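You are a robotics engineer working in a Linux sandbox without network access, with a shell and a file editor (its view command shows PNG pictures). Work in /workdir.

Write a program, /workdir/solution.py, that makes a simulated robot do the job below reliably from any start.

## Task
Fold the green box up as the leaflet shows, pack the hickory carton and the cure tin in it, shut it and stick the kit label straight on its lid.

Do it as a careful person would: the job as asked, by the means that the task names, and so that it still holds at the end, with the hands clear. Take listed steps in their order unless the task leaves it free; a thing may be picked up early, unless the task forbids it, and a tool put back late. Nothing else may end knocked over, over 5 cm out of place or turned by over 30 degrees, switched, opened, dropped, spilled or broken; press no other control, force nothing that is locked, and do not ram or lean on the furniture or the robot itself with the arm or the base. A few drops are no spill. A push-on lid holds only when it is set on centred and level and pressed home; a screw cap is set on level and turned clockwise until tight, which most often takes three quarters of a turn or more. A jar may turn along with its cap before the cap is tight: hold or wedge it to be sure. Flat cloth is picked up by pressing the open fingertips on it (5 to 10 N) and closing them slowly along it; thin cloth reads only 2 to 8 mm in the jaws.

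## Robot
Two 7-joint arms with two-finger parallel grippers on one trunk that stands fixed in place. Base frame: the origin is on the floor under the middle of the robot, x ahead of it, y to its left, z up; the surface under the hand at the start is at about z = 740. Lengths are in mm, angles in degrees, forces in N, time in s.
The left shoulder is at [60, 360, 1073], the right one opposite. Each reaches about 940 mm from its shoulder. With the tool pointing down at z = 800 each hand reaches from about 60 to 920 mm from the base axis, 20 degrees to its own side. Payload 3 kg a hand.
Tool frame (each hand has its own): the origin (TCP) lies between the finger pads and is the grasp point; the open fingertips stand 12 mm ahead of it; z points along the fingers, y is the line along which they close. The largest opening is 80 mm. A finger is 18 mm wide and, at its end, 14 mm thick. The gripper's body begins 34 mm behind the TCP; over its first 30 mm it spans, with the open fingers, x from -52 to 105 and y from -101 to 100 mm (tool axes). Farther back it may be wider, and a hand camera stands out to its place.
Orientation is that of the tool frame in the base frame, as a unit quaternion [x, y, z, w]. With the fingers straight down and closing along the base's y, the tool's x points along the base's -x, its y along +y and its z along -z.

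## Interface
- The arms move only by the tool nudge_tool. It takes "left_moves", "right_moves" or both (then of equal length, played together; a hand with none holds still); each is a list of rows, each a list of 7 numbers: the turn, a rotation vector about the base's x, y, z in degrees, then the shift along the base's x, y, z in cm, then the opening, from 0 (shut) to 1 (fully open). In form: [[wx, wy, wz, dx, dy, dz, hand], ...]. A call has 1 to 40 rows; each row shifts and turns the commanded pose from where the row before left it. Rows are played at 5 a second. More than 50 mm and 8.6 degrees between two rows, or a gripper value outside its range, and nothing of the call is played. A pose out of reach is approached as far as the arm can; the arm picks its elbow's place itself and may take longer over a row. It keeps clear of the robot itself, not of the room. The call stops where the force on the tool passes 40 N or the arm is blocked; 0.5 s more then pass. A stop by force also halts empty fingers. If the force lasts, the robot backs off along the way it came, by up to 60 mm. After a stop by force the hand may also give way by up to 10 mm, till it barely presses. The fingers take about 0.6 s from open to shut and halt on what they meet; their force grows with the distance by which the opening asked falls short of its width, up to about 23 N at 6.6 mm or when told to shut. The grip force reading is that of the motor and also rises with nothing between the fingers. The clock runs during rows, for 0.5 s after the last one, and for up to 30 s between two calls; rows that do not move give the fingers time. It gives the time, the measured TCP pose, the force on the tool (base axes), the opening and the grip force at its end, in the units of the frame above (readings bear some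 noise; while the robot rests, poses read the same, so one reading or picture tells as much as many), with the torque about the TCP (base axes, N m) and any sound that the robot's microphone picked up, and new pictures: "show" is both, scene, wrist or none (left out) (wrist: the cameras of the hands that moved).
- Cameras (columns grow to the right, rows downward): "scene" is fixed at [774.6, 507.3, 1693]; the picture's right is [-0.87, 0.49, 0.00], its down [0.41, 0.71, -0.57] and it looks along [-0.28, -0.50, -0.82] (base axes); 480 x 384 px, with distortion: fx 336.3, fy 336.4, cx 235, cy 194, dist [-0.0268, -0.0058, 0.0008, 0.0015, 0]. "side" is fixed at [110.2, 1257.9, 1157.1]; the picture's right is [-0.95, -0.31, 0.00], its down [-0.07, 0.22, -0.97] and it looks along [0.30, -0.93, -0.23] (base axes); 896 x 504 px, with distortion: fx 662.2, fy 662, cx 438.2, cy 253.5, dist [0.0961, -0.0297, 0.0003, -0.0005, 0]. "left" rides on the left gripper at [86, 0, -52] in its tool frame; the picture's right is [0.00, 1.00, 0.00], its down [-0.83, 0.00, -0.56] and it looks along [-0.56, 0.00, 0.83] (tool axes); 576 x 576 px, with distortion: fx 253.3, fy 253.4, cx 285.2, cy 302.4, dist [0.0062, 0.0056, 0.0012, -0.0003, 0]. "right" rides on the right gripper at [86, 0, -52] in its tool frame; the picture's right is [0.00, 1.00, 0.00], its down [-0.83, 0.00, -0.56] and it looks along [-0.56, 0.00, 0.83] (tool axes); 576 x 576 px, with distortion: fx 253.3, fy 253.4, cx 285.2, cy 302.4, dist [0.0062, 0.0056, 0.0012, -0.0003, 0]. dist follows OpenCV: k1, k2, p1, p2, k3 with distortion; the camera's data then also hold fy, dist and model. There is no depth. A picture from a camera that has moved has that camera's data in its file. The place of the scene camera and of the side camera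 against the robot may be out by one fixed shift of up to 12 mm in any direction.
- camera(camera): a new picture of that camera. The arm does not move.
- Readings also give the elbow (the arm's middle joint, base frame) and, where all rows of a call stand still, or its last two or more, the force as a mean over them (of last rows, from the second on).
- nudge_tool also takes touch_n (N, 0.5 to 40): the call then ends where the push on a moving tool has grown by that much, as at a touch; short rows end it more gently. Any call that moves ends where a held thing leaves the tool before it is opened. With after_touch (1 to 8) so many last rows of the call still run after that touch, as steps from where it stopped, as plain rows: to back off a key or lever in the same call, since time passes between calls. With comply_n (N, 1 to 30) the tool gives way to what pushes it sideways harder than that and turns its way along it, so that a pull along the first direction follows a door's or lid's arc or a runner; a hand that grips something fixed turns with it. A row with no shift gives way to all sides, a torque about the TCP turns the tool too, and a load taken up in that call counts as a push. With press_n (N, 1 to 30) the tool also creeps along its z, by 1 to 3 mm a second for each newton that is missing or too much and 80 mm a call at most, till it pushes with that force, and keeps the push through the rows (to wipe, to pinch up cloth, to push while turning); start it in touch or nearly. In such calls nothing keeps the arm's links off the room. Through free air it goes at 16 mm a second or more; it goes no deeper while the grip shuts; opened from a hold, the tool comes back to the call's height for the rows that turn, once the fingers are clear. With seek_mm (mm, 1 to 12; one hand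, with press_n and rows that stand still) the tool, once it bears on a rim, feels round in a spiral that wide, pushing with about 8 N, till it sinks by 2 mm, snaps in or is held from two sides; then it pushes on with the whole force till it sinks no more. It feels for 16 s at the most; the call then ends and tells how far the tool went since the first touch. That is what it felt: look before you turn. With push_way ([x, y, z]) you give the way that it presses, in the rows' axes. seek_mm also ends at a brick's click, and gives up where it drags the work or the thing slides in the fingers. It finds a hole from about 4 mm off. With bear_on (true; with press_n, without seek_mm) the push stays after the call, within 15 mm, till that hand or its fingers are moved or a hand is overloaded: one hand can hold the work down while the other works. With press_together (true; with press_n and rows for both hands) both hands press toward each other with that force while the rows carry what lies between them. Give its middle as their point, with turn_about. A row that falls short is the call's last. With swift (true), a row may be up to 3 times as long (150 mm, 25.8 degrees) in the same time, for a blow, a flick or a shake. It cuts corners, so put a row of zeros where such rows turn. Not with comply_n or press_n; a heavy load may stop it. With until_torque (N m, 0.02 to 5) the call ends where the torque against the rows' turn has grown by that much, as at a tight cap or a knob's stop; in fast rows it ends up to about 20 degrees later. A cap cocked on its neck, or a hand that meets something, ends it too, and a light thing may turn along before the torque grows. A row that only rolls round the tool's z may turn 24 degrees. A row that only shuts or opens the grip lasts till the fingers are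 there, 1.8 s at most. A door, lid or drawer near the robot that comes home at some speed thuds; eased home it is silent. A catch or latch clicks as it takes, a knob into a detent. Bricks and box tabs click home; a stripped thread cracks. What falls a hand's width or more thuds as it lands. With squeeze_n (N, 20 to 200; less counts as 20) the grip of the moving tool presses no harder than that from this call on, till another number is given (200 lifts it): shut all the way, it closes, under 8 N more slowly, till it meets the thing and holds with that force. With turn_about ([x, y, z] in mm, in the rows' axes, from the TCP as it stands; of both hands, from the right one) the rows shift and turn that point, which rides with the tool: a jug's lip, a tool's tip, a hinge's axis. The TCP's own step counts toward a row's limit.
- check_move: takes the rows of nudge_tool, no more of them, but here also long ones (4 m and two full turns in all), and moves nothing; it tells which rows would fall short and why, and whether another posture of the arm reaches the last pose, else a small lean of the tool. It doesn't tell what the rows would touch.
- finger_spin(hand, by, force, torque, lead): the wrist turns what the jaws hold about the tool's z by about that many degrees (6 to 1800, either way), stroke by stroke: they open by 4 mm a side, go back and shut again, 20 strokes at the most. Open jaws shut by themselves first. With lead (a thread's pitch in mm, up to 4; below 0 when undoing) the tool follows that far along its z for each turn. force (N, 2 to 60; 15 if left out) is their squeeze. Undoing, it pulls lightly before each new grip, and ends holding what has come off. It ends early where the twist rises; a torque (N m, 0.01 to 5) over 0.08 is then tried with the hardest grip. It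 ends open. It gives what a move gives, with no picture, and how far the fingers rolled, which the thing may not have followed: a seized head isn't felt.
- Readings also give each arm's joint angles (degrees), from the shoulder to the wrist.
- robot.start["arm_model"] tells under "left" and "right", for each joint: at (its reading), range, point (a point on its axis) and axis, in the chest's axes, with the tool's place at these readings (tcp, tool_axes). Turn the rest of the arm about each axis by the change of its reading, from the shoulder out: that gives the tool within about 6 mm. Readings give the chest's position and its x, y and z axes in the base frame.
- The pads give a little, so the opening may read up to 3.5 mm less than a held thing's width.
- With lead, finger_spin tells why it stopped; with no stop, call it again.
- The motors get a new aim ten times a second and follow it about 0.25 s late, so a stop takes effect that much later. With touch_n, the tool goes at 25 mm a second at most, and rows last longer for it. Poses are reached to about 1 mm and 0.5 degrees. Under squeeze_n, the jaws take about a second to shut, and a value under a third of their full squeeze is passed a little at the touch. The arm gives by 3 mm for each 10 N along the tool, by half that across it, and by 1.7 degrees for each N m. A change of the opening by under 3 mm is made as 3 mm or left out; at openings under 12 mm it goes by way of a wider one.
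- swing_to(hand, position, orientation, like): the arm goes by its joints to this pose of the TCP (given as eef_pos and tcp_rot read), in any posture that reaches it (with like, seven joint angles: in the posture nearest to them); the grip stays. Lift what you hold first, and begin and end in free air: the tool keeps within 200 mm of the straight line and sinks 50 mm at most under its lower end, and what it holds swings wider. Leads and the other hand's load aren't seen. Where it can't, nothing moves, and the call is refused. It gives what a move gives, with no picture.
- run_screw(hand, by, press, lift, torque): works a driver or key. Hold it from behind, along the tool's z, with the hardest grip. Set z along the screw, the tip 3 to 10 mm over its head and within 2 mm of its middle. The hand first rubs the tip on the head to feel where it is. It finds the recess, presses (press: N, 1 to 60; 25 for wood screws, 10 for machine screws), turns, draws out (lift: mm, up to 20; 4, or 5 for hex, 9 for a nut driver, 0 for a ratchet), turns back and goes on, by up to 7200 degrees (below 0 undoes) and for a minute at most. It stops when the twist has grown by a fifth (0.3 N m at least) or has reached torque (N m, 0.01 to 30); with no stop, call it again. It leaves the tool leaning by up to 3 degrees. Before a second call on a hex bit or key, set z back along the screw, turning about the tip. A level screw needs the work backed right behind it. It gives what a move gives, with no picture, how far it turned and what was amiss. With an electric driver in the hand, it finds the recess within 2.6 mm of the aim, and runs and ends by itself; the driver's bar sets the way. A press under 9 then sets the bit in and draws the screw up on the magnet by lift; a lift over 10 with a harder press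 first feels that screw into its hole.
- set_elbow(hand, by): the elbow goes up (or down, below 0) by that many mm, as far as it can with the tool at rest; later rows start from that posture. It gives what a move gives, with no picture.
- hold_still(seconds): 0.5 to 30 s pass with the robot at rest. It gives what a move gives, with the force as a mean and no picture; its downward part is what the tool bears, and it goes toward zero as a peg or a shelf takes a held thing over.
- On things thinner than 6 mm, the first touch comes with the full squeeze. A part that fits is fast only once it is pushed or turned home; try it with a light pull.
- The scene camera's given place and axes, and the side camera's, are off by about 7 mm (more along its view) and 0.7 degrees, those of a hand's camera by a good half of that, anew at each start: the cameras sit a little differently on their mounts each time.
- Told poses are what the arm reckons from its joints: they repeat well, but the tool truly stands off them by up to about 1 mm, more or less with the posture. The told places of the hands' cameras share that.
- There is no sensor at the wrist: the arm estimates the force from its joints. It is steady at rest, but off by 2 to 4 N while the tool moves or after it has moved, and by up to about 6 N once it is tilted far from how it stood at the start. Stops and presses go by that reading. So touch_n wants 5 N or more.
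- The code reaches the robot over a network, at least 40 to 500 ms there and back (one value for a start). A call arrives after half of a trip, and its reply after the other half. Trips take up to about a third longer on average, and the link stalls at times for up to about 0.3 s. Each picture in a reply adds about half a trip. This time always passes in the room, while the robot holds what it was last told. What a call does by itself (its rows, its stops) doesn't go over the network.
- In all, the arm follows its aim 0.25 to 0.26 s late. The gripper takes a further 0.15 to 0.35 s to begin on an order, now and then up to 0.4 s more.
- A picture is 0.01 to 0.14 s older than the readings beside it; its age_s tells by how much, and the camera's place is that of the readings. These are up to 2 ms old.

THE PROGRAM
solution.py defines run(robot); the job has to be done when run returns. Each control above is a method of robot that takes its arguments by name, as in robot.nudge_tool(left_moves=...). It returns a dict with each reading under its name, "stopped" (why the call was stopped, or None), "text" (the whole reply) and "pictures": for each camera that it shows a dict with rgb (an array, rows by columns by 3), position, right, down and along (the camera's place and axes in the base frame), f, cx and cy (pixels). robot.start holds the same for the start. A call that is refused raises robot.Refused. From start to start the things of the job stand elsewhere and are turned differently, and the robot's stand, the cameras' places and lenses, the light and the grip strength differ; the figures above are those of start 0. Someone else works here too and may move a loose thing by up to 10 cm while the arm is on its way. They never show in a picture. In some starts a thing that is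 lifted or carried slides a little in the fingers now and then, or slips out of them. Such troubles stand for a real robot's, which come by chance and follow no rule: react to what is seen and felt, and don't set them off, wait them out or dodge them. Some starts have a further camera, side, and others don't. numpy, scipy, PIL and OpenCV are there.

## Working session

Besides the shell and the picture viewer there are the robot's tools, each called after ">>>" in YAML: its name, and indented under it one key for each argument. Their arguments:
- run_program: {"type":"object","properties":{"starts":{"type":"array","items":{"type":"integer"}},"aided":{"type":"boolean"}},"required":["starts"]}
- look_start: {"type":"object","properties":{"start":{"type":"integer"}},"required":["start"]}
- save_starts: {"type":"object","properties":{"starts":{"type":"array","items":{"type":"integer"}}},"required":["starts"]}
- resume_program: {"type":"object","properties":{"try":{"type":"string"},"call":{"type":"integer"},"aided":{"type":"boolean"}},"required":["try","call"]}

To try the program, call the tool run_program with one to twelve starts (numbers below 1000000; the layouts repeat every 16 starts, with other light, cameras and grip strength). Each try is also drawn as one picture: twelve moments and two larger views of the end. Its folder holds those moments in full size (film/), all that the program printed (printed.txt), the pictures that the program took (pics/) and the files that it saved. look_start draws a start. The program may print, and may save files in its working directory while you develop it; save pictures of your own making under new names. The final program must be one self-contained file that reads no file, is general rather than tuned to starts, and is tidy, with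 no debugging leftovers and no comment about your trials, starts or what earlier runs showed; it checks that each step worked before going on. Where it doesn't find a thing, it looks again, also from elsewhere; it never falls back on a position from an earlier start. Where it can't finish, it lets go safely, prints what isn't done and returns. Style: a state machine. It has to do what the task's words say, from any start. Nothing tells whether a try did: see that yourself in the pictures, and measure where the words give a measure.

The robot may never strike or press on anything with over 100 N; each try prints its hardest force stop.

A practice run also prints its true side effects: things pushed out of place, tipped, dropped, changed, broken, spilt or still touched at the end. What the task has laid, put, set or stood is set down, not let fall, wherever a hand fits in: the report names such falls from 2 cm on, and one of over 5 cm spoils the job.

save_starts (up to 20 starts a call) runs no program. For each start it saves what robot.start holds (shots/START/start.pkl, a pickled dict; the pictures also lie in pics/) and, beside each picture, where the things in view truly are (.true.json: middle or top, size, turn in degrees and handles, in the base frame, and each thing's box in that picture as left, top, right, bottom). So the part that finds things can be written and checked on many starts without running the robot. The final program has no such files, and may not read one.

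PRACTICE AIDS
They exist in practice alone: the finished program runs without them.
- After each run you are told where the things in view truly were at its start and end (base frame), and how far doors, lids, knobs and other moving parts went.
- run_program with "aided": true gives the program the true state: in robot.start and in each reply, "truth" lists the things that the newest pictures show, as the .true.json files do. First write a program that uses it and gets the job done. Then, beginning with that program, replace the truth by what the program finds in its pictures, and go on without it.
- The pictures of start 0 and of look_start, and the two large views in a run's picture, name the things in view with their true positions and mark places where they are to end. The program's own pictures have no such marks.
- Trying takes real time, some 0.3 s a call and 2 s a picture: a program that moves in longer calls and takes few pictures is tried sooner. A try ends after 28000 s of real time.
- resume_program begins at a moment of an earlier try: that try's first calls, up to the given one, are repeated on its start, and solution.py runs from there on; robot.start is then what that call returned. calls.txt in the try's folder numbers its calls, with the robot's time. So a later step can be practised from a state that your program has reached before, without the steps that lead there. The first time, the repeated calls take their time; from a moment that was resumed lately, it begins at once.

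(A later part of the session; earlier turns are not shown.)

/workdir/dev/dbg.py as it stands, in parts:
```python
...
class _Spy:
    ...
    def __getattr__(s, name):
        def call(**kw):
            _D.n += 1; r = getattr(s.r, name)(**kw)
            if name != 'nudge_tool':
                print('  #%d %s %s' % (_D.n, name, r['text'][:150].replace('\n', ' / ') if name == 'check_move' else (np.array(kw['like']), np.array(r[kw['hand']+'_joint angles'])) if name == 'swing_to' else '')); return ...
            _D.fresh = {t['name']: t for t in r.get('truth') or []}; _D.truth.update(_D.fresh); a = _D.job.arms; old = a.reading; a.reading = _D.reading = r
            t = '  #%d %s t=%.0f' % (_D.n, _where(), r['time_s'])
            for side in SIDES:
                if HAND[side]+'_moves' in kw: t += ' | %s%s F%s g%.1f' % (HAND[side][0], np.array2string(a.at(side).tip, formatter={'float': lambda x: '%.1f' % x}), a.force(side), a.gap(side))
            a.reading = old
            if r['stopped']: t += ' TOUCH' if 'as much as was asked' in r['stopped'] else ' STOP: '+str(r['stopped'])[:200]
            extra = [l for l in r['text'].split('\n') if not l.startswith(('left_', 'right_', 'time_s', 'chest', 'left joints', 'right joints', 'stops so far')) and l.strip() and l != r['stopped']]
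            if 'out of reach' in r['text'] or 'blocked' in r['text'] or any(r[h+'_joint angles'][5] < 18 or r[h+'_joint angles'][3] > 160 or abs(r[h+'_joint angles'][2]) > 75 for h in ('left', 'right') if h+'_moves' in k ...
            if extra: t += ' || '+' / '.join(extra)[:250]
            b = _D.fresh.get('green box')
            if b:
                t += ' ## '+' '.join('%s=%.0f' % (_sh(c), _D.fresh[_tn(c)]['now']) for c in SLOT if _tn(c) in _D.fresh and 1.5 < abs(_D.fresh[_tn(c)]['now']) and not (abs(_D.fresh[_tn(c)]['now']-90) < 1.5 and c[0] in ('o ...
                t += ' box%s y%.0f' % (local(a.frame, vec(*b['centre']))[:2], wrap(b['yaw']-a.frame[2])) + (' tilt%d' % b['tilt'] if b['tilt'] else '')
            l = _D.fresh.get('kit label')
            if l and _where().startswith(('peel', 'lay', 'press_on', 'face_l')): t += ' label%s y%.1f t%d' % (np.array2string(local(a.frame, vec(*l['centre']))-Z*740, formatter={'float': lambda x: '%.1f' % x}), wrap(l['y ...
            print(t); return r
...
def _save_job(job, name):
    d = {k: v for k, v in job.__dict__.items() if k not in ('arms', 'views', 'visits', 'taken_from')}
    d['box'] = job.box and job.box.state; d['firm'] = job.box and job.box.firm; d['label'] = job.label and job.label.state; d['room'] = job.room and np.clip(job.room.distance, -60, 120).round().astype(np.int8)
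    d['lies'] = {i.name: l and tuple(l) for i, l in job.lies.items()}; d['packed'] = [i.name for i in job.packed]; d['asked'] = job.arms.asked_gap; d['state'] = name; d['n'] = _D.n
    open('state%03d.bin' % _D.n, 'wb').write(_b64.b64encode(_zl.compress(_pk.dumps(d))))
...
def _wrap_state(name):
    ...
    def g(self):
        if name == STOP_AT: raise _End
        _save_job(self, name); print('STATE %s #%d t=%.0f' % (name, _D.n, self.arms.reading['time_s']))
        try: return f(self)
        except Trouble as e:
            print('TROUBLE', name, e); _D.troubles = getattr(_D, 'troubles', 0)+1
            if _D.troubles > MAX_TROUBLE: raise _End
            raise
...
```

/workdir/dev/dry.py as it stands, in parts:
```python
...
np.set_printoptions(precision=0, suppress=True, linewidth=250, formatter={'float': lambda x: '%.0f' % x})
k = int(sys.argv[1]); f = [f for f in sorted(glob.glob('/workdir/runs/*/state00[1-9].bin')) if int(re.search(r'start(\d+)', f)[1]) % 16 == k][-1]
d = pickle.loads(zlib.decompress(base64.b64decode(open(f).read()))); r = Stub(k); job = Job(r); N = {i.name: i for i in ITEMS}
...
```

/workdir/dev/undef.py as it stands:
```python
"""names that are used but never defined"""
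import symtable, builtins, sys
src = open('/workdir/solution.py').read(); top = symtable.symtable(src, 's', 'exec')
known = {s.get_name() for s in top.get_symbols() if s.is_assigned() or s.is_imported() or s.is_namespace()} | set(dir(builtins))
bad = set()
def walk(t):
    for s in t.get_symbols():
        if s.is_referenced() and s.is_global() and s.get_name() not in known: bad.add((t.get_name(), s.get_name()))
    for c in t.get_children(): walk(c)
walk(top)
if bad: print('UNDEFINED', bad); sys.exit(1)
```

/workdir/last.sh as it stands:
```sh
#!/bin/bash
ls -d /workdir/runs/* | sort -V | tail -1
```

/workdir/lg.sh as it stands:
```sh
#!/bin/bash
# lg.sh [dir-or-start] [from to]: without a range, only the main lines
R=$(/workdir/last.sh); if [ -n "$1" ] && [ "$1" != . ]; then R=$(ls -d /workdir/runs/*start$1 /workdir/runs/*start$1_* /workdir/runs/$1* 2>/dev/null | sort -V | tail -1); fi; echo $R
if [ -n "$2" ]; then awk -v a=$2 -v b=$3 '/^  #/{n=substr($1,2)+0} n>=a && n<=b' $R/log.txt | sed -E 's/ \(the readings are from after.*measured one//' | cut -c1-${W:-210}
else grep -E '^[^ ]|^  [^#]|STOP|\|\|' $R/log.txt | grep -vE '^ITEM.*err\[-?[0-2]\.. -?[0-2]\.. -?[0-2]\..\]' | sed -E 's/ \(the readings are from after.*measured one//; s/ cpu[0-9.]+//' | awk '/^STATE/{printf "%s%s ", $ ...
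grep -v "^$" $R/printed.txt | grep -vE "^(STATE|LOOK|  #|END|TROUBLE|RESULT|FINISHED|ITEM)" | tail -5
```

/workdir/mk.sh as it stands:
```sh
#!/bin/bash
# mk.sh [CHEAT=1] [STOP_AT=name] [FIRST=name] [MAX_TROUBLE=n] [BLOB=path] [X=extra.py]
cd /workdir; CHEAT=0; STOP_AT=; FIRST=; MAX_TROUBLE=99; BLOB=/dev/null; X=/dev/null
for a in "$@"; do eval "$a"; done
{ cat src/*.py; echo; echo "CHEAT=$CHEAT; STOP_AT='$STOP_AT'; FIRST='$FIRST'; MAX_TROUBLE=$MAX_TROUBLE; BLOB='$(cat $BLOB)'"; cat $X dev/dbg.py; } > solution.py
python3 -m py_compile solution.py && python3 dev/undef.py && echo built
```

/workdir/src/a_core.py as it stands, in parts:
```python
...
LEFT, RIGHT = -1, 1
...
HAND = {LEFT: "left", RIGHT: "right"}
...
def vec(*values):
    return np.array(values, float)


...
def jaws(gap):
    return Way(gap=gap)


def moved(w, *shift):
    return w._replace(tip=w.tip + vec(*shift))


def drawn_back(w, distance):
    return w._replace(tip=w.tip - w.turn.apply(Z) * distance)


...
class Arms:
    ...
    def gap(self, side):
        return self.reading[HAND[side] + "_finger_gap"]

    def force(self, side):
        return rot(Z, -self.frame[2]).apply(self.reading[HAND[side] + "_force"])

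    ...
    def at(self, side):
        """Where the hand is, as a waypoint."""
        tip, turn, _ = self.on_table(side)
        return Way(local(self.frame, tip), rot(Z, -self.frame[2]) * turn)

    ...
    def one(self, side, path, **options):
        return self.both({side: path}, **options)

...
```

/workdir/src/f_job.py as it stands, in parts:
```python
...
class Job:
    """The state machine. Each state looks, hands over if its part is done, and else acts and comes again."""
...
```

>>> run_program:
  starts: [1,8,10,14,15]

```text
start 1: the program ran to its end; ended at 17 s after 4 calls; force stops 0; side effects: none; picture: runs/119_start1/film.png
truly, at the start (base frame, mm): green box middle [488.0, 8.0, 741.0], turned -87.0 degrees; hickory carton middle [673.0, 294.0, 750.0], turned -88.0 degrees; green box inside top [492.0, 8.0, 743.0], turned -87.0 degrees; cure tin middle [503.0, 460.0, 750.0], turned -61.0 degrees; kit label middle [603.0, -306.0, 815.0], turned -118.0 degrees; label feeder middle [626.0, -318.0, 777.0], turned -118.0 degrees; green box left inner wall middle [476.0, 220.0, 741.0], turned to 0.0 degrees (shut 90.0, open 0.0); green box left wall top middle [478.0, 185.0, 741.0], turned to 0.0 degrees (shut 90.0, open 0.0); green box right back ear middle [594.0, -121.0, 741.0], turned to 0.0 degrees (shut 90.0, open 0.0); green box right lid wing middle [693.0, -102.0, 741.0], turned to 0.0 degrees (shut 90.0, open 0.0); green box left outer wall middle [480.0, 149.0, 741.0], turned to 0.0 degrees (shut 90.0, open 0.0); green box right inner wall middle [501.0, -204.0, 741.0], turned to 0.0 degrees (shut 90.0, open 0.0); green box right wall top middle [499.0, -169.0, 741.0], turned to 0.0 degrees (shut 90.0,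 open 0.0); green box left front ear middle [383.0, 137.0, 741.0], turned to -0.0 degrees (shut 90.0, open 0.0); green box right outer wall middle [497.0, -133.0, 741.0], turned to 0.0 degrees (shut 90.0, open 0.0); green box left back ear middle [578.0, 148.0, 741.0], turned to 0.0 degrees (shut 90.0, open 0.0)
truly, at the end (base frame, mm): green box middle [488.0, 8.0, 741.0], turned -87.0 degrees; hickory carton middle [673.0, 294.0, 750.0], turned -88.0 degrees; green box inside top [492.0, 8.0, 743.0], turned -87.0 degrees; cure tin middle [503.0, 460.0, 750.0], turned -61.0 degrees; kit label middle [603.0, -306.0, 815.0], turned -118.0 degrees; label feeder middle [626.0, -318.0, 777.0], turned -118.0 degrees; green box right inner wall middle [501.0, -204.0, 741.0], turned to 0.0 degrees (shut 90.0, open 0.0); green box right wall top middle [499.0, -169.0, 741.0], turned to 0.0 degrees (shut 90.0, open 0.0); green box right outer wall middle [497.0, -133.0, 741.0], turned to 0.0 degrees (shut 90.0, open 0.0); green box left inner wall middle [476.0, 220.0, 741.0], turned to 0.0 degrees (shut 90.0, open 0.0); green box right back ear middle [594.0, -121.0, 741.0], turned to 0.0 degrees (shut 90.0, open 0.0); green box left wall top middle [478.0, 185.0, 741.0], turned to 0.0 degrees (shut 90.0, open 0.0); green box left outer wall middle [480.0, 149.0, 741.0], turned to 0.0 degrees (shut 90.0, open 0.0); green box right front ear middle [399.0, -132.0, 741.0], turned to -0.0 degrees (shut 90.0, open 0.0); green box left back ear middle [578.0, 148.0, 741.0], turned to 0.0 degrees (shut 90.0, open 0.0); green box right lid wing middle [693.0, -102.0, 741.0], turned to 0.0 degrees (shut 90.0, open 0.0)
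truly, parts that move: green box left inner wall turns from 90 (shut) to 0 (open) degrees: 0 at the start, 0 to 0 on the way, 0 at the end; green box left wall top turns from 90 (shut) to 0 (open) degrees: 0 at the start, 0 to 0 on the way, 0 at the end; green box right back ear turns from 90 (shut) to 0 (open) degrees: 0 at the start, 0 to 0 on the way, 0 at the end; green box right lid wing turns from 90 (shut) to 0 (open) degrees: 0 at the start, 0 to 0 on the way, 0 at the end; green box left outer wall turns from 90 (shut) to 0 (open) degrees: 0 at the start, 0 to 0 on the way, 0 at the end; green box right inner wall turns from 90 (shut) to 0 (open) degrees: 0 at the start, 0 to 0 on the way, 0 at the end; green box right wall top turns from 90 (shut) to 0 (open) degrees: 0 at the start, 0 to 0 on the way, 0 at the end; green box left front ear turns from 90 (shut) to 0 (open) degrees: -0 at the start, -0 to -0 on the way, -0 at the end

start 8: the program ran to its end; ended at 16 s after 4 calls; force stops 0; side effects: none; picture: runs/119_start8/film.png
truly, at the start (base frame, mm): green box middle [512.0, 53.0, 741.0], turned -118.0 degrees; hickory carton middle [766.0, 357.0, 750.0], turned 112.0 degrees; green box inside top [516.0, 51.0, 743.0], turned -118.0 degrees; cure tin middle [594.0, 391.0, 750.0], turned 48.0 degrees; kit label middle [685.0, -276.0, 815.0], turned -65.0 degrees; green box right outer wall middle [445.0, -71.0, 741.0], turned to 0.0 degrees (shut 90.0, open 0.0); green box right wall top middle [428.0, -103.0, 741.0], turned to 0.0 degrees (shut 90.0, open 0.0); green box right back ear middle [534.0, -112.0, 741.0], turned to 0.0 degrees (shut 90.0, open 0.0); green box right inner wall middle [411.0, -134.0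, 741.0], turned to 0.0 degrees (shut 90.0, open 0.0); green box right front ear middle [362.0, -19.0, 741.0], turned to -0.0 degrees (shut 90.0, open 0.0); green box back wall middle [599.0, 6.0, 741.0], turned to -0.0 degrees (shut 90.0, open 0.0); green box left front ear middle [490.0, 218.0, 741.0], turned to -0.0 degrees (shut 90.0, open 0.0); green box right lid wing middle [629.0, -148.0, 741.0], turned to 0.0 degrees (shut 90.0, open 0.0); green box front wall middle [425.0, 100.0, 741.0], turned to 0.0 degrees (shut 90.0, open 0.0); green box lid middle [685.0, -40.0, 741.0], turned to -0.0 degrees (shut 90.0, open 0.0); green box left wall top middle [596.0, 209.0, 741.0], turned to 0.0 degrees (shut 90.0, open 0.0)
truly, at the end (base frame, mm): green box middle [512.0, 53.0, 741.0], turned -118.0 degrees; hickory carton middle [766.0, 357.0, 750.0], turned 112.0 degrees; green box inside top [516.0, 51.0, 743.0], turned -118.0 degrees; cure tin middle [594.0, 391.0, 750.0], turned 48.0 degrees; kit label middle [685.0, -276.0, 815.0], turned -65.0 degrees; green box left front ear middle [490.0, 218.0, 741.0], turned to -0.0 degrees (shut 90.0, open 0.0); green box right back ear middle [534.0, -112.0, 741.0], turned to 0.0 degrees (shut 90.0, open 0.0); green box right lid wing middle [629.0, -148.0, 741.0], turned to 0.0 degrees (shut 90.0, open 0.0); label feeder middle [708.0, -265.0, 777.0], turned -65.0 degrees; green box left inner wall middle [613.0, 240.0, 741.0], turned to 0.0 degrees (shut 90.0, open 0.0); green box left wall top middle [596.0, 209.0, 741.0], turned to 0.0 degrees (shut 90.0, open 0.0); green box right inner wall middle [411.0, -134.0, 741.0], turned to 0.0 degrees (shut 90.0, open 0.0); green box left outer wall middle [579.0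, 177.0, 741.0], turned to 0.0 degrees (shut 90.0, open 0.0); green box right wall top middle [428.0, -103.0, 741.0], turned to 0.0 degrees (shut 90.0, open 0.0); green box right outer wall middle [445.0, -71.0, 741.0], turned to 0.0 degrees (shut 90.0, open 0.0); green box front wall middle [425.0, 100.0, 741.0], turned to 0.0 degrees (shut 90.0, open 0.0)
truly, parts that move: green box right outer wall turns from 90 (shut) to 0 (open) degrees: 0 at the start, 0 to 0 on the way, 0 at the end; green box right wall top turns from 90 (shut) to 0 (open) degrees: 0 at the start, 0 to 0 on the way, 0 at the end; green box right back ear turns from 90 (shut) to 0 (open) degrees: 0 at the start, 0 to 0 on the way, 0 at the end; green box right inner wall turns from 90 (shut) to 0 (open) degrees: 0 at the start, 0 to 0 on the way, 0 at the end; green box right front ear turns from 90 (shut) to 0 (open) degrees: -0 at the start, -0 to -0 on the way, -0 at the end; green box back wall turns from 90 (shut) to 0 (open) degrees: -0 at the start, -0 to -0 on the way, -0 at the end; green box left front ear turns from 90 (shut) to 0 (open) degrees: -0 at the start, -0 to -0 on the way, -0 at the end; green box right lid wing turns from 90 (shut) to 0 (open) degrees: 0 at the start, 0 to 0 on the way, 0 at the end

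start 10: the program ran to its end; ended at 17 s after 4 calls; force stops 0; side effects: none; picture: runs/119_start10/film.png
truly, at the start (base frame, mm): green box middle [510.0, -61.0, 741.0], turned -108.0 degrees; hickory carton middle [703.0, 317.0, 750.0], turned -80.0 degrees; green box inside top [513.0, -62.0, 743.0], turned -108.0 degrees; cure tin middle [487.0, 320.0, 750.0], turned 86.0 degrees; kit label middle [633.0, -425.0, 815.0], turned -74.0 degrees; green box right back ear middle [561.0, -220.0, 741.0], turned to 0.0 degrees (shut 90.0, open 0.0); green box right outer wall middle [466.0, -195.0, 741.0], turned to 0.0 degrees (shut 90.0, open 0.0); green box right wall top middle [455.0, -230.0, 741.0], turned to 0.0 degrees (shut 90.0, open 0.0); green box left inner wall middle [575.0, 141.0, 741.0], turned to 0.0 degrees (shut 90.0, open 0.0); green box back wall middle [604.0, -92.0, 741.0], turned to -0.0 degrees (shut 90.0, open 0.0); green box right inner wall middle [445.0, -263.0, 741.0], turned to 0.0 degrees (shut 90.0, open 0.0); green box left wall top middle [564.0, 107.0, 741.0], turned to 0.0 degrees (shut 90.0, open 0.0); green box left front ear middle [458.0, 97.0, 741.0], turned to -0.0 degrees (shut 90.0, open 0.0); green box right lid wing middle [661.0, -237.0, 741.0], turned to 0.0 degrees (shut 90.0, open 0.0); green box left outer wall middle [553.0, 73.0, 741.0], turned to 0.0 degrees (shut 90.0, open 0.0); green box right front ear middle [375.0, -160.0, 741.0], turned to -0.0 degrees (shut 90.0, open 0.0)
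truly, at the end (base frame, mm): green box middle [510.0, -61.0, 741.0], turned -108.0 degrees; hickory carton middle [703.0, 317.0, 750.0], turned -80.0 degrees; green box inside top [513.0, -62.0, 743.0], turned -108.0 degrees; cure tin middle [487.0, 320.0, 750.0], turned 86.0 degrees; kit label middle [633.0, -425.0, 815.0], turned -74.0 degrees; green box right back ear middle [561.0, -220.0, 741.0], turned to 0.0 degrees (shut 90.0, open 0.0); green box right outer wall middle [466.0, -195.0, 741.0], turned to 0.0 degrees (shut 90.0, open 0.0); green box right wall top middle [455.0, -230.0, 741.0], turned to 0.0 degrees (shut 90.0, open 0.0); green box right inner wall middle [445.0, -263.0, 741.0], turned to 0.0 degrees (shut 90.0, open 0.0); green box back wall middle [604.0, -92.0, 741.0], turned to -0.0 degrees (shut 90.0, open 0.0); green box right lid wing middle [661.0, -237.0, 741.0], turned to 0.0 degrees (shut 90.0, open 0.0); green box right front ear middle [375.0, -160.0, 741.0], turned to -0.0 degrees (shut 90.0, open 0.0); green box left inner wall middle [575.0, 141.0, 741.0], turned to 0.0 degrees (shut 90.0, open 0.0); green box lid middle [697.0, -122.0, 741.0], turned to -0.0 degrees (shut 90.0, open 0.0); green box left wall top middle [564.0, 107.0, 741.0], turned to 0.0 degrees (shut 90.0, open 0.0); label feeder middle [657.0, -418.0, 777.0], turned -74.0 degrees
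truly, parts that move: green box right back ear turns from 90 (shut) to 0 (open) degrees: 0 at the start, 0 to 0 on the way, 0 at the end; green box right outer wall turns from 90 (shut) to 0 (open) degrees: 0 at the start, 0 to 0 on the way, 0 at the end; green box right wall top turns from 90 (shut) to 0 (open) degrees: 0 at the start, 0 to 0 on the way, 0 at the end; green box left inner wall turns from 90 (shut) to 0 (open) degrees: 0 at the start, 0 to 0 on the way, 0 at the end; green box back wall turns from 90 (shut) to 0 (open) degrees: -0 at the start, -0 to -0 on the way, -0 at the end; green box right inner wall turns from 90 (shut) to 0 (open) degrees: 0 at the start, 0 to 0 on the way, 0 at the end; green box left wall top turns from 90 (shut) to 0 (open) degrees: 0 at the start, 0 to 0 on the way, 0 at the end; green box left front ear turns from 90 (shut) to 0 (open) degrees: -0 at the start, -0 to -0 on the way, -0 at the end

start 14: the program ran to its end; ended at 18 s after 4 calls; force stops 0; side effects: none; picture: runs/119_start14/film.png
truly, at the start (base frame, mm): green box middle [633.0, 55.0, 742.0], turned 105.0 degrees; hickory carton middle [707.0, 597.0, 750.0], turned 52.0 degrees; green box inside top [629.0, 54.0, 743.0], turned 105.0 degrees; cure tin middle [572.0, 352.0, 750.0], turned -81.0 degrees; kit label middle [566.0, -254.0, 815.0], turned -58.0 degrees; label feeder middle [588.0, -241.0, 777.0], turned -58.0 degrees; green box left inner wall middle [687.0, -151.0, 742.0], turned to -0.0 degrees (shut 90.0, open 0.0); green box left wall top middle [678.0, -116.0, 742.0], turned to -0.0 degrees (shut 90.0, open 0.0); green box left outer wall middle [669.0, -82.0, 742.0], turned to 0.0 degrees (shut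 90.0, open 0.0); green box left back ear middle [573.0, -101.0, 742.0], turned to -0.0 degrees (shut 90.0, open 0.0); green box left front ear middle [762.0, -51.0, 742.0], turned to -0.0 degrees (shut 90.0, open 0.0); green box right inner wall middle [580.0, 260.0, 742.0], turned to -0.0 degrees (shut 90.0, open 0.0); green box left lid wing middle [472.0, -113.0, 742.0], turned to -0.0 degrees (shut 90.0, open 0.0); green box right wall top middle [588.0, 226.0, 742.0], turned to -0.0 degrees (shut 90.0, open 0.0); green box back wall middle [537.0, 30.0, 742.0], turned to -0.0 degrees (shut 90.0, open 0.0); green box right outer wall middle [598.0, 191.0, 742.0], turned to 0.0 degrees (shut 90.0, open 0.0)
truly, at the end (base frame, mm): green box middle [633.0, 55.0, 742.0], turned 105.0 degrees; hickory carton middle [707.0, 597.0, 750.0], turned 52.0 degrees; green box inside top [629.0, 54.0, 743.0], turned 105.0 degrees; cure tin middle [572.0, 352.0, 750.0], turned -81.0 degrees; kit label middle [566.0, -254.0, 815.0], turned -58.0 degrees; label feeder middle [588.0, -241.0, 777.0], turned -58.0 degrees; green box right inner wall middle [580.0, 260.0, 742.0], turned to -0.0 degrees (shut 90.0, open 0.0); green box left back ear middle [573.0, -101.0, 742.0], turned to -0.0 degrees (shut 90.0, open 0.0); green box left lid wing middle [472.0, -113.0, 742.0], turned to -0.0 degrees (shut 90.0, open 0.0); green box right wall top middle [588.0, 226.0, 742.0], turned to -0.0 degrees (shut 90.0, open 0.0); green box right back ear middle [505.0, 160.0, 742.0], turned to -0.0 degrees (shut 90.0, open 0.0); green box right outer wall middle [598.0, 191.0, 742.0], turned to 0.0 degrees (shut 90.0, open 0.0); green box left inner wall middle [687.0, -151.0, 742.0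], turned to -0.0 degrees (shut 90.0, open 0.0); green box left wall top middle [678.0, -116.0, 742.0], turned to -0.0 degrees (shut 90.0, open 0.0); green box left outer wall middle [669.0, -82.0, 742.0], turned to 0.0 degrees (shut 90.0, open 0.0); green box right lid wing middle [411.0, 122.0, 742.0], turned to -0.0 degrees (shut 90.0, open 0.0)
truly, parts that move: green box left inner wall turns from 90 (shut) to 0 (open) degrees: -0 at the start, -0 to -0 on the way, -0 at the end; green box left wall top turns from 90 (shut) to 0 (open) degrees: -0 at the start, -0 to -0 on the way, -0 at the end; green box left outer wall turns from 90 (shut) to 0 (open) degrees: 0 at the start, 0 to 0 on the way, 0 at the end; green box left back ear turns from 90 (shut) to 0 (open) degrees: -0 at the start, -0 to -0 on the way, -0 at the end; green box left front ear turns from 90 (shut) to 0 (open) degrees: -0 at the start, -0 to -0 on the way, -0 at the end; green box right inner wall turns from 90 (shut) to 0 (open) degrees: -0 at the start, -0 to -0 on the way, -0 at the end; green box left lid wing turns from 90 (shut) to 0 (open) degrees: -0 at the start, -0 to -0 on the way, -0 at the end; green box right wall top turns from 90 (shut) to 0 (open) degrees: -0 at the start, -0 to -0 on the way, -0 at the end

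start 15: the program ran to its end; ended at 17 s after 4 calls; force stops 0; side effects: none; picture: runs/119_start15/film.png
truly, at the start (base frame, mm): green box middle [512.0, -95.0, 742.0], turned 81.0 degrees; hickory carton middle [476.0, 314.0, 750.0], turned -141.0 degrees; green box inside top [508.0, -95.0, 743.0], turned 81.0 degrees; cure tin middle [389.0, 196.0, 750.0], turned -91.0 degrees; kit label middle [573.0, -451.0, 815.0], turned -89.0 degrees; green box left front ear middle [587.0, -244.0, 742.0], turned to -0.0 degrees (shut 90.0, open 0.0); green box left outer wall middle [489.0, -235.0, 742.0], turned to 0.0 degrees (shut 90.0, open 0.0); green box left wall top middle [483.0, -270.0, 742.0], turned to -0.0 degrees (shut 90.0, open 0.0); green box left inner wall middle [478.0, -305.0, 742.0], turned to -0.0 degrees (shut 90.0, open 0.0); green box front wall middle [610.0, -112.0, 742.0], turned to -0.0 degrees (shut 90.0, open 0.0); green box right inner wall middle [547.0, 114.0, 742.0], turned to -0.0 degrees (shut 90.0, open 0.0); green box left back ear middle [394.0, -213.0, 742.0], turned to -0.0 degrees (shut 90.0, open 0.0); green box right wall top middle [541.0, 79.0, 742.0], turned to -0.0 degrees (shut 90.0, open 0.0); green box right outer wall middle [535.0, 44.0, 742.0], turned to -0.0 degrees (shut 90.0, open 0.0); label feeder middle [599.0, -450.0, 777.0], turned -89.0 degrees; green box right front ear middle [631.0, 22.0, 742.0], turned to -0.0 degrees (shut 90.0, open 0.0)
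truly, at the end (base frame, mm): green box middle [512.0, -95.0, 742.0], turned 81.0 degrees; hickory carton middle [476.0, 314.0, 750.0], turned -141.0 degrees; green box inside top [508.0, -95.0, 743.0], turned 81.0 degrees; cure tin middle [389.0, 196.0, 750.0], turned -91.0 degrees; kit label middle [573.0, -451.0, 815.0], turned -89.0 degrees; green box left outer wall middle [489.0, -235.0, 742.0], turned to 0.0 degrees (shut 90.0, open 0.0); green box left front ear middle [587.0, -244.0, 742.0], turned to -0.0 degrees (shut 90.0, open 0.0); green box left wall top middle [483.0, -270.0, 742.0], turned to -0.0 degrees (shut 90.0, open 0.0); green box front wall middle [610.0, -112.0, 742.0], turned to -0.0 degrees (shut 90.0, open 0.0); green box left inner wall middle [478.0, -305.0, 742.0], turned to -0.0 degrees (shut 90.0, open 0.0); green box left back ear middle [394.0, -213.0, 742.0], turned to -0.0 degrees (shut 90.0, open 0.0); green box back wall middle [415.0, -79.0, 742.0], turned to -0.0 degrees (shut 90.0, open 0.0); green box right inner wall middle [547.0, 114.0, 742.0], turned to -0.0 degrees (shut 90.0, open 0.0); label feeder middle [599.0, -450.0, 777.0], turned -89.0 degrees; green box right wall top middle [541.0, 79.0, 742.0], turned to -0.0 degrees (shut 90.0, open 0.0); crisp maple rasher middle [528.0, 610.0, 815.0], turned 0.0 degrees
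truly, parts that move: green box left front ear turns from 90 (shut) to 0 (open) degrees: -0 at the start, -0 to -0 on the way, -0 at the end; green box left outer wall turns from 90 (shut) to 0 (open) degrees: 0 at the start, 0 to 0 on the way, 0 at the end; green box left wall top turns from 90 (shut) to 0 (open) degrees: -0 at the start, -0 to -0 on the way, -0 at the end; green box left inner wall turns from 90 (shut) to 0 (open) degrees: -0 at the start, -0 to -0 on the way, -0 at the end; green box front wall turns from 90 (shut) to 0 (open) degrees: -0 at the start, -0 to -0 on the way, -0 at the end; green box right inner wall turns from 90 (shut) to 0 (open) degrees: -0 at the start, -0 to -0 on the way, -0 at the end; green box left back ear turns from 90 (shut) to 0 (open) degrees: -0 at the start, -0 to -0 on the way, -0 at the end; green box right wall top turns from 90 (shut) to 0 (open) degrees: -0 at the start, -0 to -0 on the way, -0 at the end
```

```bash
cd /workdir; sed -i "s#glob.glob('/workdir/runs/\*/state00\[1-9\].bin')#glob.glob('/workdir/runs/*/state00[1-9].bin')#" dev/dry.py; (for k in 0 1 2 3 4 5 6 7; do python3 dev/dry.py $k f 2>&1 | tail -12; done > tmp/d0.txt &  for k in 8 9 10 11 12 13 14 15; do python3 dev/dry.py $k f 2>&1 | tail -12; done > tmp/d1.txt; wait); cat tmp/d0.txt tmp/d1.txt
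```

```text
The label is not clearly seen in the jaws; it is laid as it was gripped.
layout 0 calls 327 rows 2568 swings 15 time 677
  ease_in                        FEEDER 2 l f-
The label is not clearly seen in the jaws; it is laid as it was gripped.
layout 1 calls 319 rows 2539 swings 10 time 667
  ease_in                        FEEDER 1 r f+
The label is not clearly seen in the jaws; it is laid as it was gripped.
layout 2 calls 327 rows 2580 swings 17 time 679
  ease_in                        FEEDER 1 l f-
  fold_back_wall                 FEEDER 11 r cam
  hold_down<fold_back_wall       FEEDER 11 r cam
The label is not clearly seen in the jaws; it is laid as it was gripped.
layout 3 calls 325 rows 2505 swings 14 time 663
  ease_in                        FEEDER 1 r f+
  fold_back_wall                 FEEDER 19 r cam
  hold_down<fold_back_wall       FEEDER 19 r cam
  raise_side_flap                FEEDER 7 r body
  curl_side_flap                 FEEDER 0 r body
  shut_lid                       FEEDER 35 r body
The label is not clearly seen in the jaws; it is laid as it was gripped.
layout 4 calls 329 rows 2601 swings 12 time 685
  ease_in                        FEEDER 1 r f+
The label is not clearly seen in the jaws; it is laid as it was gripped.
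layout 5 calls 327 rows 2629 swings 16 time 689
  ease_in                        FEEDER 1 l f-
  fold_back_wall                 FEEDER 31 r cam
  hold_down<fold_back_wall       FEEDER 32 r cam
The label is not clearly seen in the jaws; it is laid as it was gripped.
layout 6 calls 322 rows 2557 swings 8 time 672
  ease_in                        FEEDER 1 r f+
The label is not clearly seen in the jaws; it is laid as it was gripped.
layout 7 calls 308 rows 2420 swings 11 time 638
  ease_in                        FEEDER 1 r f+
  fold_back_wall                 FEEDER 0 r cam
  hold_down<fold_back_wall       FEEDER 0 r cam
  raise_side_flap                FEEDER 25 r body
  curl_side_flap                 FEEDER 21 r body
The label is not clearly seen in the jaws; it is laid as it was gripped.
layout 8 calls 322 rows 2567 swings 15 time 674
  ease_in                        FEEDER 1 r f+
The label is not clearly seen in the jaws; it is laid as it was gripped.
layout 9 calls 319 rows 2518 swings 13 time 663
  ease_in                        FEEDER 1 r f+
Traceback (most recent call last):
  File "/workdir/dev/dry.py", line 8, in <module>
    k = int(sys.argv[1]); f = [f for f in sorted(glob.glob('/workdir/runs/*/state00[1-9].bin')) if int(re.search(r'start(\d+)', f)[1]) % 16 == k][-1]
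                              ~~~~~~~~~~~~~~~~~~~~~~~~~~~~~~~~~~~~~~~~~~~~~~~~~~~~~~~~~~~~~~~~~~~~~~~~~~~~~~~~~~~~~~~~~~~~~~~~~~~~~~~~~~~~~~~~~~~^^^^
IndexError: list index out of range
The label is not clearly seen in the jaws; it is laid as it was gripped.
layout 11 calls 319 rows 2583 swings 12 time 676
  ease_in                        FEEDER 1 r f+
  place_blank                    FEEDER 29 r body
The label is not clearly seen in the jaws; it is laid as it was gripped.
layout 12 calls 328 rows 2635 swings 14 time 691
  ease_in                        FEEDER 1 r f+
  place_blank                    FEEDER 5 r body
  shut_lid                       FEEDER 21 r body
The label is not clearly seen in the jaws; it is laid as it was gripped.
layout 13 calls 322 rows 2490 swings 11 time 659
  ease_in                        FEEDER 1 r f+
  shut_lid                       FEEDER 15 r body
Traceback (most recent call last):
  File "/workdir/dev/dry.py", line 8, in <module>
    k = int(sys.argv[1]); f = [f for f in sorted(glob.glob('/workdir/runs/*/state00[1-9].bin')) if int(re.search(r'start(\d+)', f)[1]) % 16 == k][-1]
                              ~~~~~~~~~~~~~~~~~~~~~~~~~~~~~~~~~~~~~~~~~~~~~~~~~~~~~~~~~~~~~~~~~~~~~~~~~~~~~~~~~~~~~~~~~~~~~~~~~~~~~~~~~~~~~~~~~~~^^^^
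IndexError: list index out of range
Traceback (most recent call last):
  File "/workdir/dev/dry.py", line 8, in <module>
    k = int(sys.argv[1]); f = [f for f in sorted(glob.glob('/workdir/runs/*/state00[1-9].bin')) if int(re.search(r'start(\d+)', f)[1]) % 16 == k][-1]
                              ~~~~~~~~~~~~~~~~~~~~~~~~~~~~~~~~~~~~~~~~~~~~~~~~~~~~~~~~~~~~~~~~~~~~~~~~~~~~~~~~~~~~~~~~~~~~~~~~~~~~~~~~~~~~~~~~~~~^^^^
IndexError: list index out of range
```

```bash
cd /workdir; W=260 ./lg.sh 118_start163 158 172; W=260 ./lg.sh 118_start163 44 60
```

```text
/workdir/runs/118_start163
  #158 pinch:1041 t=396 | l[-59.7 -66.2 41.9] F[1 -1 1] g2.7 J[10 14 20 156 37 7 -98][4 -17 16 132 27 60 -83] ## F=90 B=50 LO=39 Lfe=86 Lbe=81 Rfe=82 Rbe=85 box[-0 0] y0
  #159 carry_box:1074 t=397 | l[-60.3 -66.9 46.4] F[2 -1 0] g2.7 J[10 13 19 157 37 8 -98][4 -17 16 132 27 60 -83] ## F=88 B=50 LO=38 Lfe=84 Lbe=81 Rfe=82 Rbe=85 box[-0 -1] y0 tilt2
  #160 carry_box:1076 t=399 | l[-59.3 -67.2 44.8] F[1 -1 2] g2.7 J[-2 10 21 161 43 9 -114][4 -17 16 132 27 60 -83] ## F=88 B=50 LO=38 Lfe=84 Lbe=81 Rfe=82 Rbe=85 box[-0 -1] y0 tilt1
  #161 carry_box:1077 t=400 | l[-59.5 -66.2 41.9] F[1 -2 1] g2.7 J[-2 11 21 160 43 8 -114][4 -17 16 132 27 60 -83] ## F=90 B=50 LO=38 Lfe=86 Lbe=81 Rfe=82 Rbe=85 box[0 0] y0
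  #162 raise_side_flap:1214 t=404 | r[243.7 -34.0 40.2] F[1 -1 0] g79.6 ## F=90 B=50 LO=38 Lfe=86 Lbe=81 Rfe=82 box[0 0] y0
  #163 raise_side_flap:1216 t=406 | l[-60.2 -54.1 96.2] F[1 -1 0] g2.7 J[-0 -1 16 162 31 19 -104][12 26 24 136 97 23 -61] ## F=66 LO=38 Lfe=81 Lbe=81 Rfe=82 Rbe=85 box[0 6] y0 tilt24
  #164 raise_side_flap:1217 t=407 | r[195.3 -35.5 39.5] F[1 -2 1] g79.6 ## F=66 LO=38 Lfe=81 Lbe=81 Rfe=82 Rbe=85 box[0 6] y0 tilt24
  #165 raise_side_flap:1218 t=409 | l[-60.1 -66.7 42.5] F[1 -0 1] g2.7 J[-2 11 21 161 43 8 -114][16 29 26 131 99 20 -59] ## F=89 LO=38 Lfe=85 Lbe=81 RO=8 RT=4 RI=3 Rfe=82 Rbe=85 box[-1 0] y1 tilt1
  #166 raise_side_flap:1219 t=410 | l[-60.0 -66.1 41.6] F[1 -1 1] g2.7 STOP: stopped in row 3 (left hand): the force on the tool passed its limit at 40 N J[-2 11 21 160 43 8 -114][16 29 26 131 99 20 -59] ## F=90 LO=38 Lfe=86 Lbe=81 RO=8 RT=4 RI=3 Rfe=82 Rbe=85
TROUBLE raise_sides stopped in row 3 (left hand): the force on the tool passed its limit at 40 N
raise_sides: stopped in row 3 (left hand): the force on the tool passed its limit at 40 N
  #167 let_go:1498 t=414 | l[403.9 273.6 300.1] F[-1 0 0] g26.9 ## F=79 B=49 Lfe=81 RT=-2 Rfe=82 Rbe=85 box[447 218] y-86 tilt36
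  #168 let_go:1498 t=420 | r[434.7 -22.3 300.3] F[-0 0 0] g79.6 ## F=79 LO=37 Lfe=81 Lbe=81 RT=-2 Rfe=82 Rbe=85 box[451 214] y-89 tilt50
  #169 swing_to (array([34, 10, 8, 129, 0, 50, 38]), array([42, -6, 0, 129, 0, 58, 42]))
STATE raise_sides #169 t=421
  #170 snap:1508 t=425 | l[-250.9 20.5 359.7] F[1 -1 1] g79.6 | r[250.1 19.3 359.2] F[0 -1 -0] g79.6 ## F=79 LO=37 Lfe=81 Lbe=81 RT=-2 Rfe=82 Rbe=85 box[-9 -20] y1 tilt50
LOOK #170 q=0.27 [471 205 -90] cpu1.8 err[20.0 -9.0 -1.0] F=86(79) B=49 lid=8 LO=42(37) Lfe=87(81) Lbe=85(81) RO=42(-0) Rfe=87(82) Rbe=90(85)
  #171 snap:1508 t=428 | l[-249.6 -70.5 359.9] F[3 -2 1] g79.6 | r[250.1 -70.3 360.1] F[0 -1 -0] g79.6 ## F=79 LO=37 Lfe=81 Lbe=81 RT=-2 Rfe=82 box[-9 -20] y1 tilt50
LOOK #171 q=0.34 [471 205 -90] cpu1.7 err[20.0 -9.0 -1.0] F=86(79) B=49 lid=8 LO=42(37) Lfe=87(81) Lbe=85(81) RO=42(-0) Rfe=87(82)
  #172 snap:1508 t=432 | l[-249.8 110.7 359.9] F[3 -1 1] g79.6 | r[250.3 110.0 360.2] F[1 -2 0] g79.6 ## F=79 LO=37 Lfe=81 Lbe=81 RT=-2 Rfe=82 Rbe=85 box[-9 -20] y1 tilt50
LOOK #172 q=0.38 [471 205 -90] cpu1.9 err[20.0 -9.0 -1.0] F=86(79) B=49 lid=8 LO=42(37) Lfe=87(81) Lbe=85(81) RO=42(-0) Rfe=87(82) Rbe=90(85)
TROUBLE raise_sides the box does not look as it should
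raise_sides: the box does not look as it should
STATE raise_sides #172 t=432
/workdir/runs/118_start163
  #44 prise_front_wall:1098 t=105 | r[1.9 -153.3 10.5] F[0 -1 1] g0.0 ##  box[1 -1] y0
  #45 hold_down:1034 t=106 | l[-39.7 31.9 13.5] F[2 1 1] g79.6 ##  box[1 -1] y0
  #46 hold_down:1035 t=108 | l[-40.1 32.2 8.8] F[-0 0 1] g79.6 TOUCH ##  box[1 -1] y0
  #47 hold_down:1037 t=109 | l[-40.0 32.3 8.4] F[-3 -6 25] g79.6 ##  box[1 -1] y0
  #48 prise_front_wall:1102 t=111 | r[2.0 -153.6 1.2] F[2 -1 5] g0.0 ##  box[1 -1] y0
  #49 prise_front_wall:1105 t=112 | r[2.0 -141.0 1.0] F[-0 -5 5] g0.0 ##  box[1 0] y0
  #50 prise_front_wall:1105 t=113 | r[2.2 -138.3 1.1] F[-1 -5 6] g0.0 ##  box[1 0] y0
  #51 prise_front_wall:1105 t=114 | r[2.5 -136.6 0.9] F[-1 -7 5] g0.0 ##  box[1 1] y1
  #52 prise_front_wall:1105 t=115 | r[2.4 -136.4 0.9] F[0 -9 6] g0.0 ##  box[1 1] y1
  #53 prise_front_wall:1112 t=120 | r[2.0 -118.1 42.4] F[2 -9 1] g0.0 ## F=40 box[2 3] y1
  #54 prise_front_wall:1115 t=122 | r[2.2 -120.6 70.1] F[-0 0 0] g0.0 ## F=25 box[2 3] y1
  #55 fold_front_wall:1135 t=125 | r[54.3 -150.8 7.4] F[-0 -0 2] g0.0 J[-15 44 37 119 -12 64 31][90 28 -24 141 -48 10 118] ## F=25 box[2 3] y1
  #56 fold_front_wall:1136 t=128 | r[54.7 -86.9 47.7] F[-1 -3 -1] g0.0 STOP: stopped in row 15 (left hand): the force on the tool passed its limit at 40 N J[-15 44 37 119 -12 64 31][91 24 -30 141 -34 11 98] ## F=62 B=3 box[2 9] y2 tilt3
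TROUBLE raise_front stopped in row 15 (left hand): the force on the tool passed its limit at 40 N
raise_front: stopped in row 15 (left hand): the force on the tool passed its limit at 40 N
  #57 let_go:1498 t=133 | r[298.6 64.2 299.8] F[-0 -0 1] g24.1 ## F=35 box[413 115] y-89
  #58 swing_to (array([53, 10, 8, 132, 0, 50, 68]), array([60, -9, 0, 132, 0, 57, 61]))
  #59 let_go:1498 t=140 | l[472.0 154.1 300.5] F[-1 -1 2] g79.6 J[-90 28 121 135 -27 62 47][60 -9 0 132 0 57 61] ## F=35 box[413 115] y-89
STATE raise_front #60 t=140
```

```bash
cd /workdir; python3 - <<'EOF'
s=open('dev/dbg.py').read()
s=s.replace("""        if name == STOP_AT: raise _End
        _save_job(self, name); print""","""        _save_job(self, name)
        if name == STOP_AT: raise _End
        print""")
s=s.replace("""a.force(side), a.gap(side))
""","""a.force(side), a.gap(side))
                elif np.linalg.norm(a.force(side)) > 7: t += ' | (%s F%s)' % (HAND[side][0], a.force(side))
""")
open('dev/dbg.py','w').write(s)
EOF
cat > dev/x_let.py <<'EOF'
def _probe(self):
    arms = self.arms; arms.frame = vec(471, 205, -90); arms.asked_gap = {LEFT: 0, RIGHT: 80}
    clear = drawn_back(arms.at(LEFT), 50)
    arms.one(LEFT, [jaws(arms.gap(LEFT) + 24)] * 3, giving=True, show="both")
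    for d in (12, 25, 37, 50):
        arms.one(LEFT, [drawn_back(clear, d - 50)], step=20, giving=True, show="scene")
    arms.one(LEFT, [moved(clear, 0, 0, 100)], step=20, giving=True, show="both")
Job._probe = _probe
EOF
ls runs/118_start163/state1[3-7]*; ./mk.sh BLOB=runs/118_start163/state169.bin FIRST=_probe X=dev/x_let.py
```

```text
runs/118_start163/state137.bin
runs/118_start163/state138.bin
runs/118_start163/state153.bin
runs/118_start163/state169.bin
runs/118_start163/state172.bin
runs/118_start163/state175.bin
runs/118_start163/state178.bin
built
```

>>> resume_program:
  try: "118_start163"
  call: 166
  aided: true

```text
start 163: the program ran to its end; ended at 422 s after 8 calls; force stops 1, the hardest at 40 N; side effects: none; picture: runs/120_start163/film.png
truly, at the start (base frame, mm): green box middle [435.0, 110.0, 741.0], turned -120.0 degrees; hickory carton middle [671.0, 349.0, 750.0], turned -95.0 degrees; green box inside top [438.0, 108.0, 743.0], turned -120.0 degrees; cure tin middle [385.0, 348.0, 750.0], turned 67.0 degrees; kit label middle [498.0, -247.0, 815.0], turned -116.0 degrees; green box right back ear middle [452.0, -56.0, 741.0], turned to 0.0 degrees (shut 90.0, open 0.0); green box right lid wing middle [546.0, -94.0, 741.0], turned to 0.0 degrees (shut 90.0, open 0.0); green box back wall middle [521.0, 61.0, 741.0], turned to 0.0 degrees (shut 90.0, open 0.0); green box right outer wall middle [364.0, -12.0, 741.0], turned to 0.0 degrees (shut 90.0, open 0.0); green box lid middle [605.0, 12.0, 741.0], turned to -0.0 degrees (shut 90.0, open 0.0); green box right wall top middle [346.0, -43.0, 741.0], turned to 0.0 degrees (shut 90.0, open 0.0); green box right inner wall middle [329.0, -74.0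, 741.0], turned to 0.0 degrees (shut 90.0, open 0.0); label feeder middle [521.0, -258.0, 777.0], turned -116.0 degrees; green box left inner wall middle [540.0, 294.0, 742.0], turned to 0.0 degrees (shut 90.0, open 0.0); green box left front ear middle [417.0, 276.0, 741.0], turned to -0.0 degrees (shut 90.0, open 0.0); green box left wall top middle [523.0, 263.0, 742.0], turned to 0.0 degrees (shut 90.0, open 0.0)
truly, at the end (base frame, mm): green box middle [452.0, 211.0, 793.0], turned -89.0 degrees; hickory carton middle [696.0, 417.0, 750.0], turned -180.0 degrees; green box inside top [456.0, 211.0, 791.0], turned -89.0 degrees; cure tin middle [477.0, 524.0, 750.0], turned 0.0 degrees; kit label middle [498.0, -247.0, 815.0], turned -116.0 degrees; green box right front ear middle [455.0, 101.0, 850.0], turned to 81.1 degrees (shut 90.0, open 0.0); green box right inner wall middle [456.0, -1.0, 792.0], turned to -1.4 degrees (shut 90.0, open 0.0); green box right wall top middle [457.0, 34.0, 793.0], turned to -1.6 degrees (shut 90.0, open 0.0); green box right outer wall middle [456.0, 70.0, 793.0], turned to -0.2 degrees (shut 90.0, open 0.0); green box front wall middle [430.0, 210.0, 869.0], turned to 78.4 degrees (shut 90.0, open 0.0); green box right back ear middle [529.0, 104.0, 772.0], turned to 82.5 degrees (shut 90.0, open 0.0); green box left front ear middle [450.0, 320.0, 849.0], turned to 81.3 degrees (shut 90.0, open 0.0); label feeder middle [521.0, -258.0, 777.0], turned -116.0 degrees; green box right lid wing middle [629.0, 93.0, 750.0], turned to 0.0 degrees (shut 90.0, open 0.0); green box left inner wall middle [497.0, 402.0, 834.0], turned to 1.2 degrees (shut 90.0, open 0.0); green box left wall top middle [481.0, 374.0, 819.0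], turned to 1.1 degrees (shut 90.0, open 0.0)
truly, parts that move: green box right back ear turns from 90 (shut) to 0 (open) degrees: 0 at the start, -2.3 to 162.6 on the way, 82.5 at the end; green box right lid wing turns from 90 (shut) to 0 (open) degrees: 0 at the start, 0 to 0 on the way, 0 at the end; green box back wall turns from 90 (shut) to 0 (open) degrees: 0 at the start, 0 to 70.5 on the way, 49.5 at the end; green box right outer wall turns from 90 (shut) to 0 (open) degrees: 0 at the start, -0.3 to 8.5 on the way, -0.2 at the end; green box lid turns from 90 (shut) to 0 (open) degrees: -0 at the start, -0 to 25.9 on the way, 7 at the end; green box right wall top turns from 90 (shut) to 0 (open) degrees: 0 at the start, -1.7 to 3.9 on the way, -1.6 at the end; green box right inner wall turns from 90 (shut) to 0 (open) degrees: 0 at the start, -1.4 to 3.4 on the way, -1.4 at the end; green box left inner wall turns from 90 (shut) to 0 (open) degrees: 0 at the start, 0 to 6.4 on the way, 1.2 at the end
```

```bash
cd /workdir; W=260 ./lg.sh 120_start163 169 180; ls runs/120_start163/pics | grep png | tail -14
```

```text
/workdir/runs/120_start163
  #170  t=411 | l[-69.6 -67.1 296.5] F[0 -0 1] g50.7 ## F=78 B=50 Lfe=81 RT=-2 Rfe=81 Rbe=82 box[-12 -23] y4 tilt35
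  #171  t=412 | l[-69.6 -67.1 307.7] F[1 -2 1] g50.7 ## F=78 B=50 Lfe=81 RT=-2 Rfe=81 Rbe=82 box[-12 -23] y4 tilt35
  #172  t=412 | l[-69.6 -66.7 321.9] F[1 -1 -0] g50.7 ## F=78 B=50 Lfe=81 RT=-2 Rfe=81 Rbe=82 box[-12 -23] y4 tilt35
  #173  t=413 | l[-70.4 -67.4 332.7] F[1 -1 1] g50.7 ## F=78 B=50 Lfe=81 RT=-2 Rfe=81 Rbe=82 box[-12 -23] y4 tilt35
  #174  t=414 | l[-70.4 -66.5 346.0] F[1 -1 0] g50.7 ## F=78 B=50 lid=7 Lfe=81 RT=-2 Rfe=81 Rbe=82 box[-12 -23] y4 tilt35
  #175  t=416 | l[-70.0 -67.2 445.9] F[0 0 0] g50.7 ## F=78 B=50 lid=7 Lfe=81 RT=-2 Rfe=81 Rbe=82 box[-12 -23] y4 tilt35
  #176 let_go:1507 t=420 | r[435.5 -22.2 300.4] F[-0 -0 -0] g79.6 ## F=78 Lfe=81 RT=-2 Rfe=81 Rbe=82 box[452 211] y-89 tilt50
  #177 swing_to (array([34, 10, 8, 128, 0, 50, 38]), array([42, -6, -0, 128, -0, 58, 42]))
RESULT kit label[459 38 75] y-27 t0; cure tin[-313 30 10] y89 t0; hickory carton[-202 248 10] y89 t0; F=78 B=50 lid=7 LT=1 LI=1 Lfe=81 RO=-0 RT=-2 RI=-1 Rfe=81 Rbe=82 Rw=0
FINISHED #177 t=422
207_left.png
207_scene.png
208_scene.png
209_scene.png
210_scene.png
211_scene.png
212_left.png
212_scene.png
```

```bash
cd /workdir; sed -n 160,170p runs/118_start163/calls.txt; grep -n "swing" runs/118_start163/calls.txt | head; grep -c swing_to runs/118_start163/log.txt; grep -n "swing_to" runs/118_start163/log.txt | head -5;  grep -E "^  #(2[0-9]|3[0-9]) " runs/118_start163/log.txt | cut -c1-50; sed -n 20,39p runs/118_start163/calls.txt | tr '\n' ';'
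```

```text
160 400.3 s nudge_tool
161 404.5 s nudge_tool
162 405.9 s nudge_tool
163 407.2 s nudge_tool
164 409.0 s nudge_tool
165 410.0 s nudge_tool
166 414.4 s nudge_tool
167 419.5 s nudge_tool
168 421.4 s swing_to
169 424.6 s nudge_tool
170 428.1 s nudge_tool
30:30 71.2 s swing_to
32:32 76.7 s swing_to
38:38 92.5 s swing_to
39:39 95.0 s swing_to
58:58 134.5 s swing_to
61:61 152.1 s swing_to
62:62 154.0 s swing_to
77:77 191.0 s swing_to
78:78 193.3 s swing_to
104:104 256.2 s swing_to
12
46:  #30 swing_to (array([-4, 10, 8, 143, 0, 50, -93]), array([-4, -29, -1, 143, 21, 70, -103]))
48:  #32 swing_to (array([52, 10, 8, 153, 0, 50, 50]), array([53, -6, 7, 154, 2, 34, 58]))
56:  #38 swing_to (array([-10, 10, 8, 143, 0, 50, -101]), array([-10, -30, -1, 143, 20, 72, -108]))
57:  #39 swing_to (array([23, 10, 8, 142, 0, 50, -63]), array([26, -25, -1, 141, 21, 57, -76]))
79:  #58 swing_to (array([53, 10, 8, 132, 0, 50, 68]), array([60, -9, 0, 132, 0, 57, 61]))
  #20 pick:1925 t=52 | l[387.1 347.8 29.2] F[-2 -2
  #21 pick:1926 t=54 | l[387.3 347.8 3.9] F[-2 -3 
  #22 pick:1927 t=56 | l[387.1 347.9 3.8] F[-2 -1 
  #23 pick:1931 t=56 | l[386.2 348.0 38.1] F[-2 -1
  #24 clear_table:1622 t=59 | l[480.2 523.8 38.1] 
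  #25 set_down:1937 t=60 | l[481.0 524.2 17.4] F[-
  #26 set_down:1938 t=62 | l[480.0 524.0 3.8] F[-0
  #27 set_down:1939 t=64 | l[479.5 523.4 59.5] F[-
  #28 snap:1508 t=65 | l[459.6 523.7 189.5] F[-2 -
  #29 snap:1508 t=69 | l[-250.3 20.4 359.7] F[2 -2
  #30 swing_to (array([-4, 10, 8, 143, 0, 50, -93]
  #31 place_blank:1648 t=74 | l[610.3 232.3 149.6]
  #32 swing_to (array([52, 10, 8, 153, 0, 50, 50])
  #33 place_blank:1651 t=78 | l[609.7 231.7 14.4] 
  #34 place_blank:1652 t=80 | l[602.3 230.5 1.5] F
  #35 place_blank:1653 t=84 | l[478.8 305.0 1.1] F
  #36 place_blank:1655 t=86 | l[485.6 309.3 149.9]
  #37 snap:1508 t=91 | l[-248.6 19.0 360.3] F[3 -3
  #38 swing_to (array([-10, 10, 8, 143, 0, 50, -10
  #39 swing_to (array([23, 10, 8, 142, 0, 50, -63]
20 52.3 s nudge_tool;21 54.1 s nudge_tool;22 55.5 s nudge_tool;23 56.4 s nudge_tool;24 59.0 s nudge_tool;25 59.8 s nudge_tool;26 61.5 s nudge_tool;27 63.5 s nudge_tool;28 65.2 s nudge_tool;29 69.3 s nudge_tool;30 71.2 s swing_to;31 74.5 s nudge_tool;32 76.7 s swing_to;33 78.1 s nudge_tool;34 80.2 s nudge_tool;35 83.6 s nudge_tool;36 86.0 s nudge_tool;37 90.9 s nudge_tool;38 92.5 s swing_to;39 95.0 s swing_to;
```

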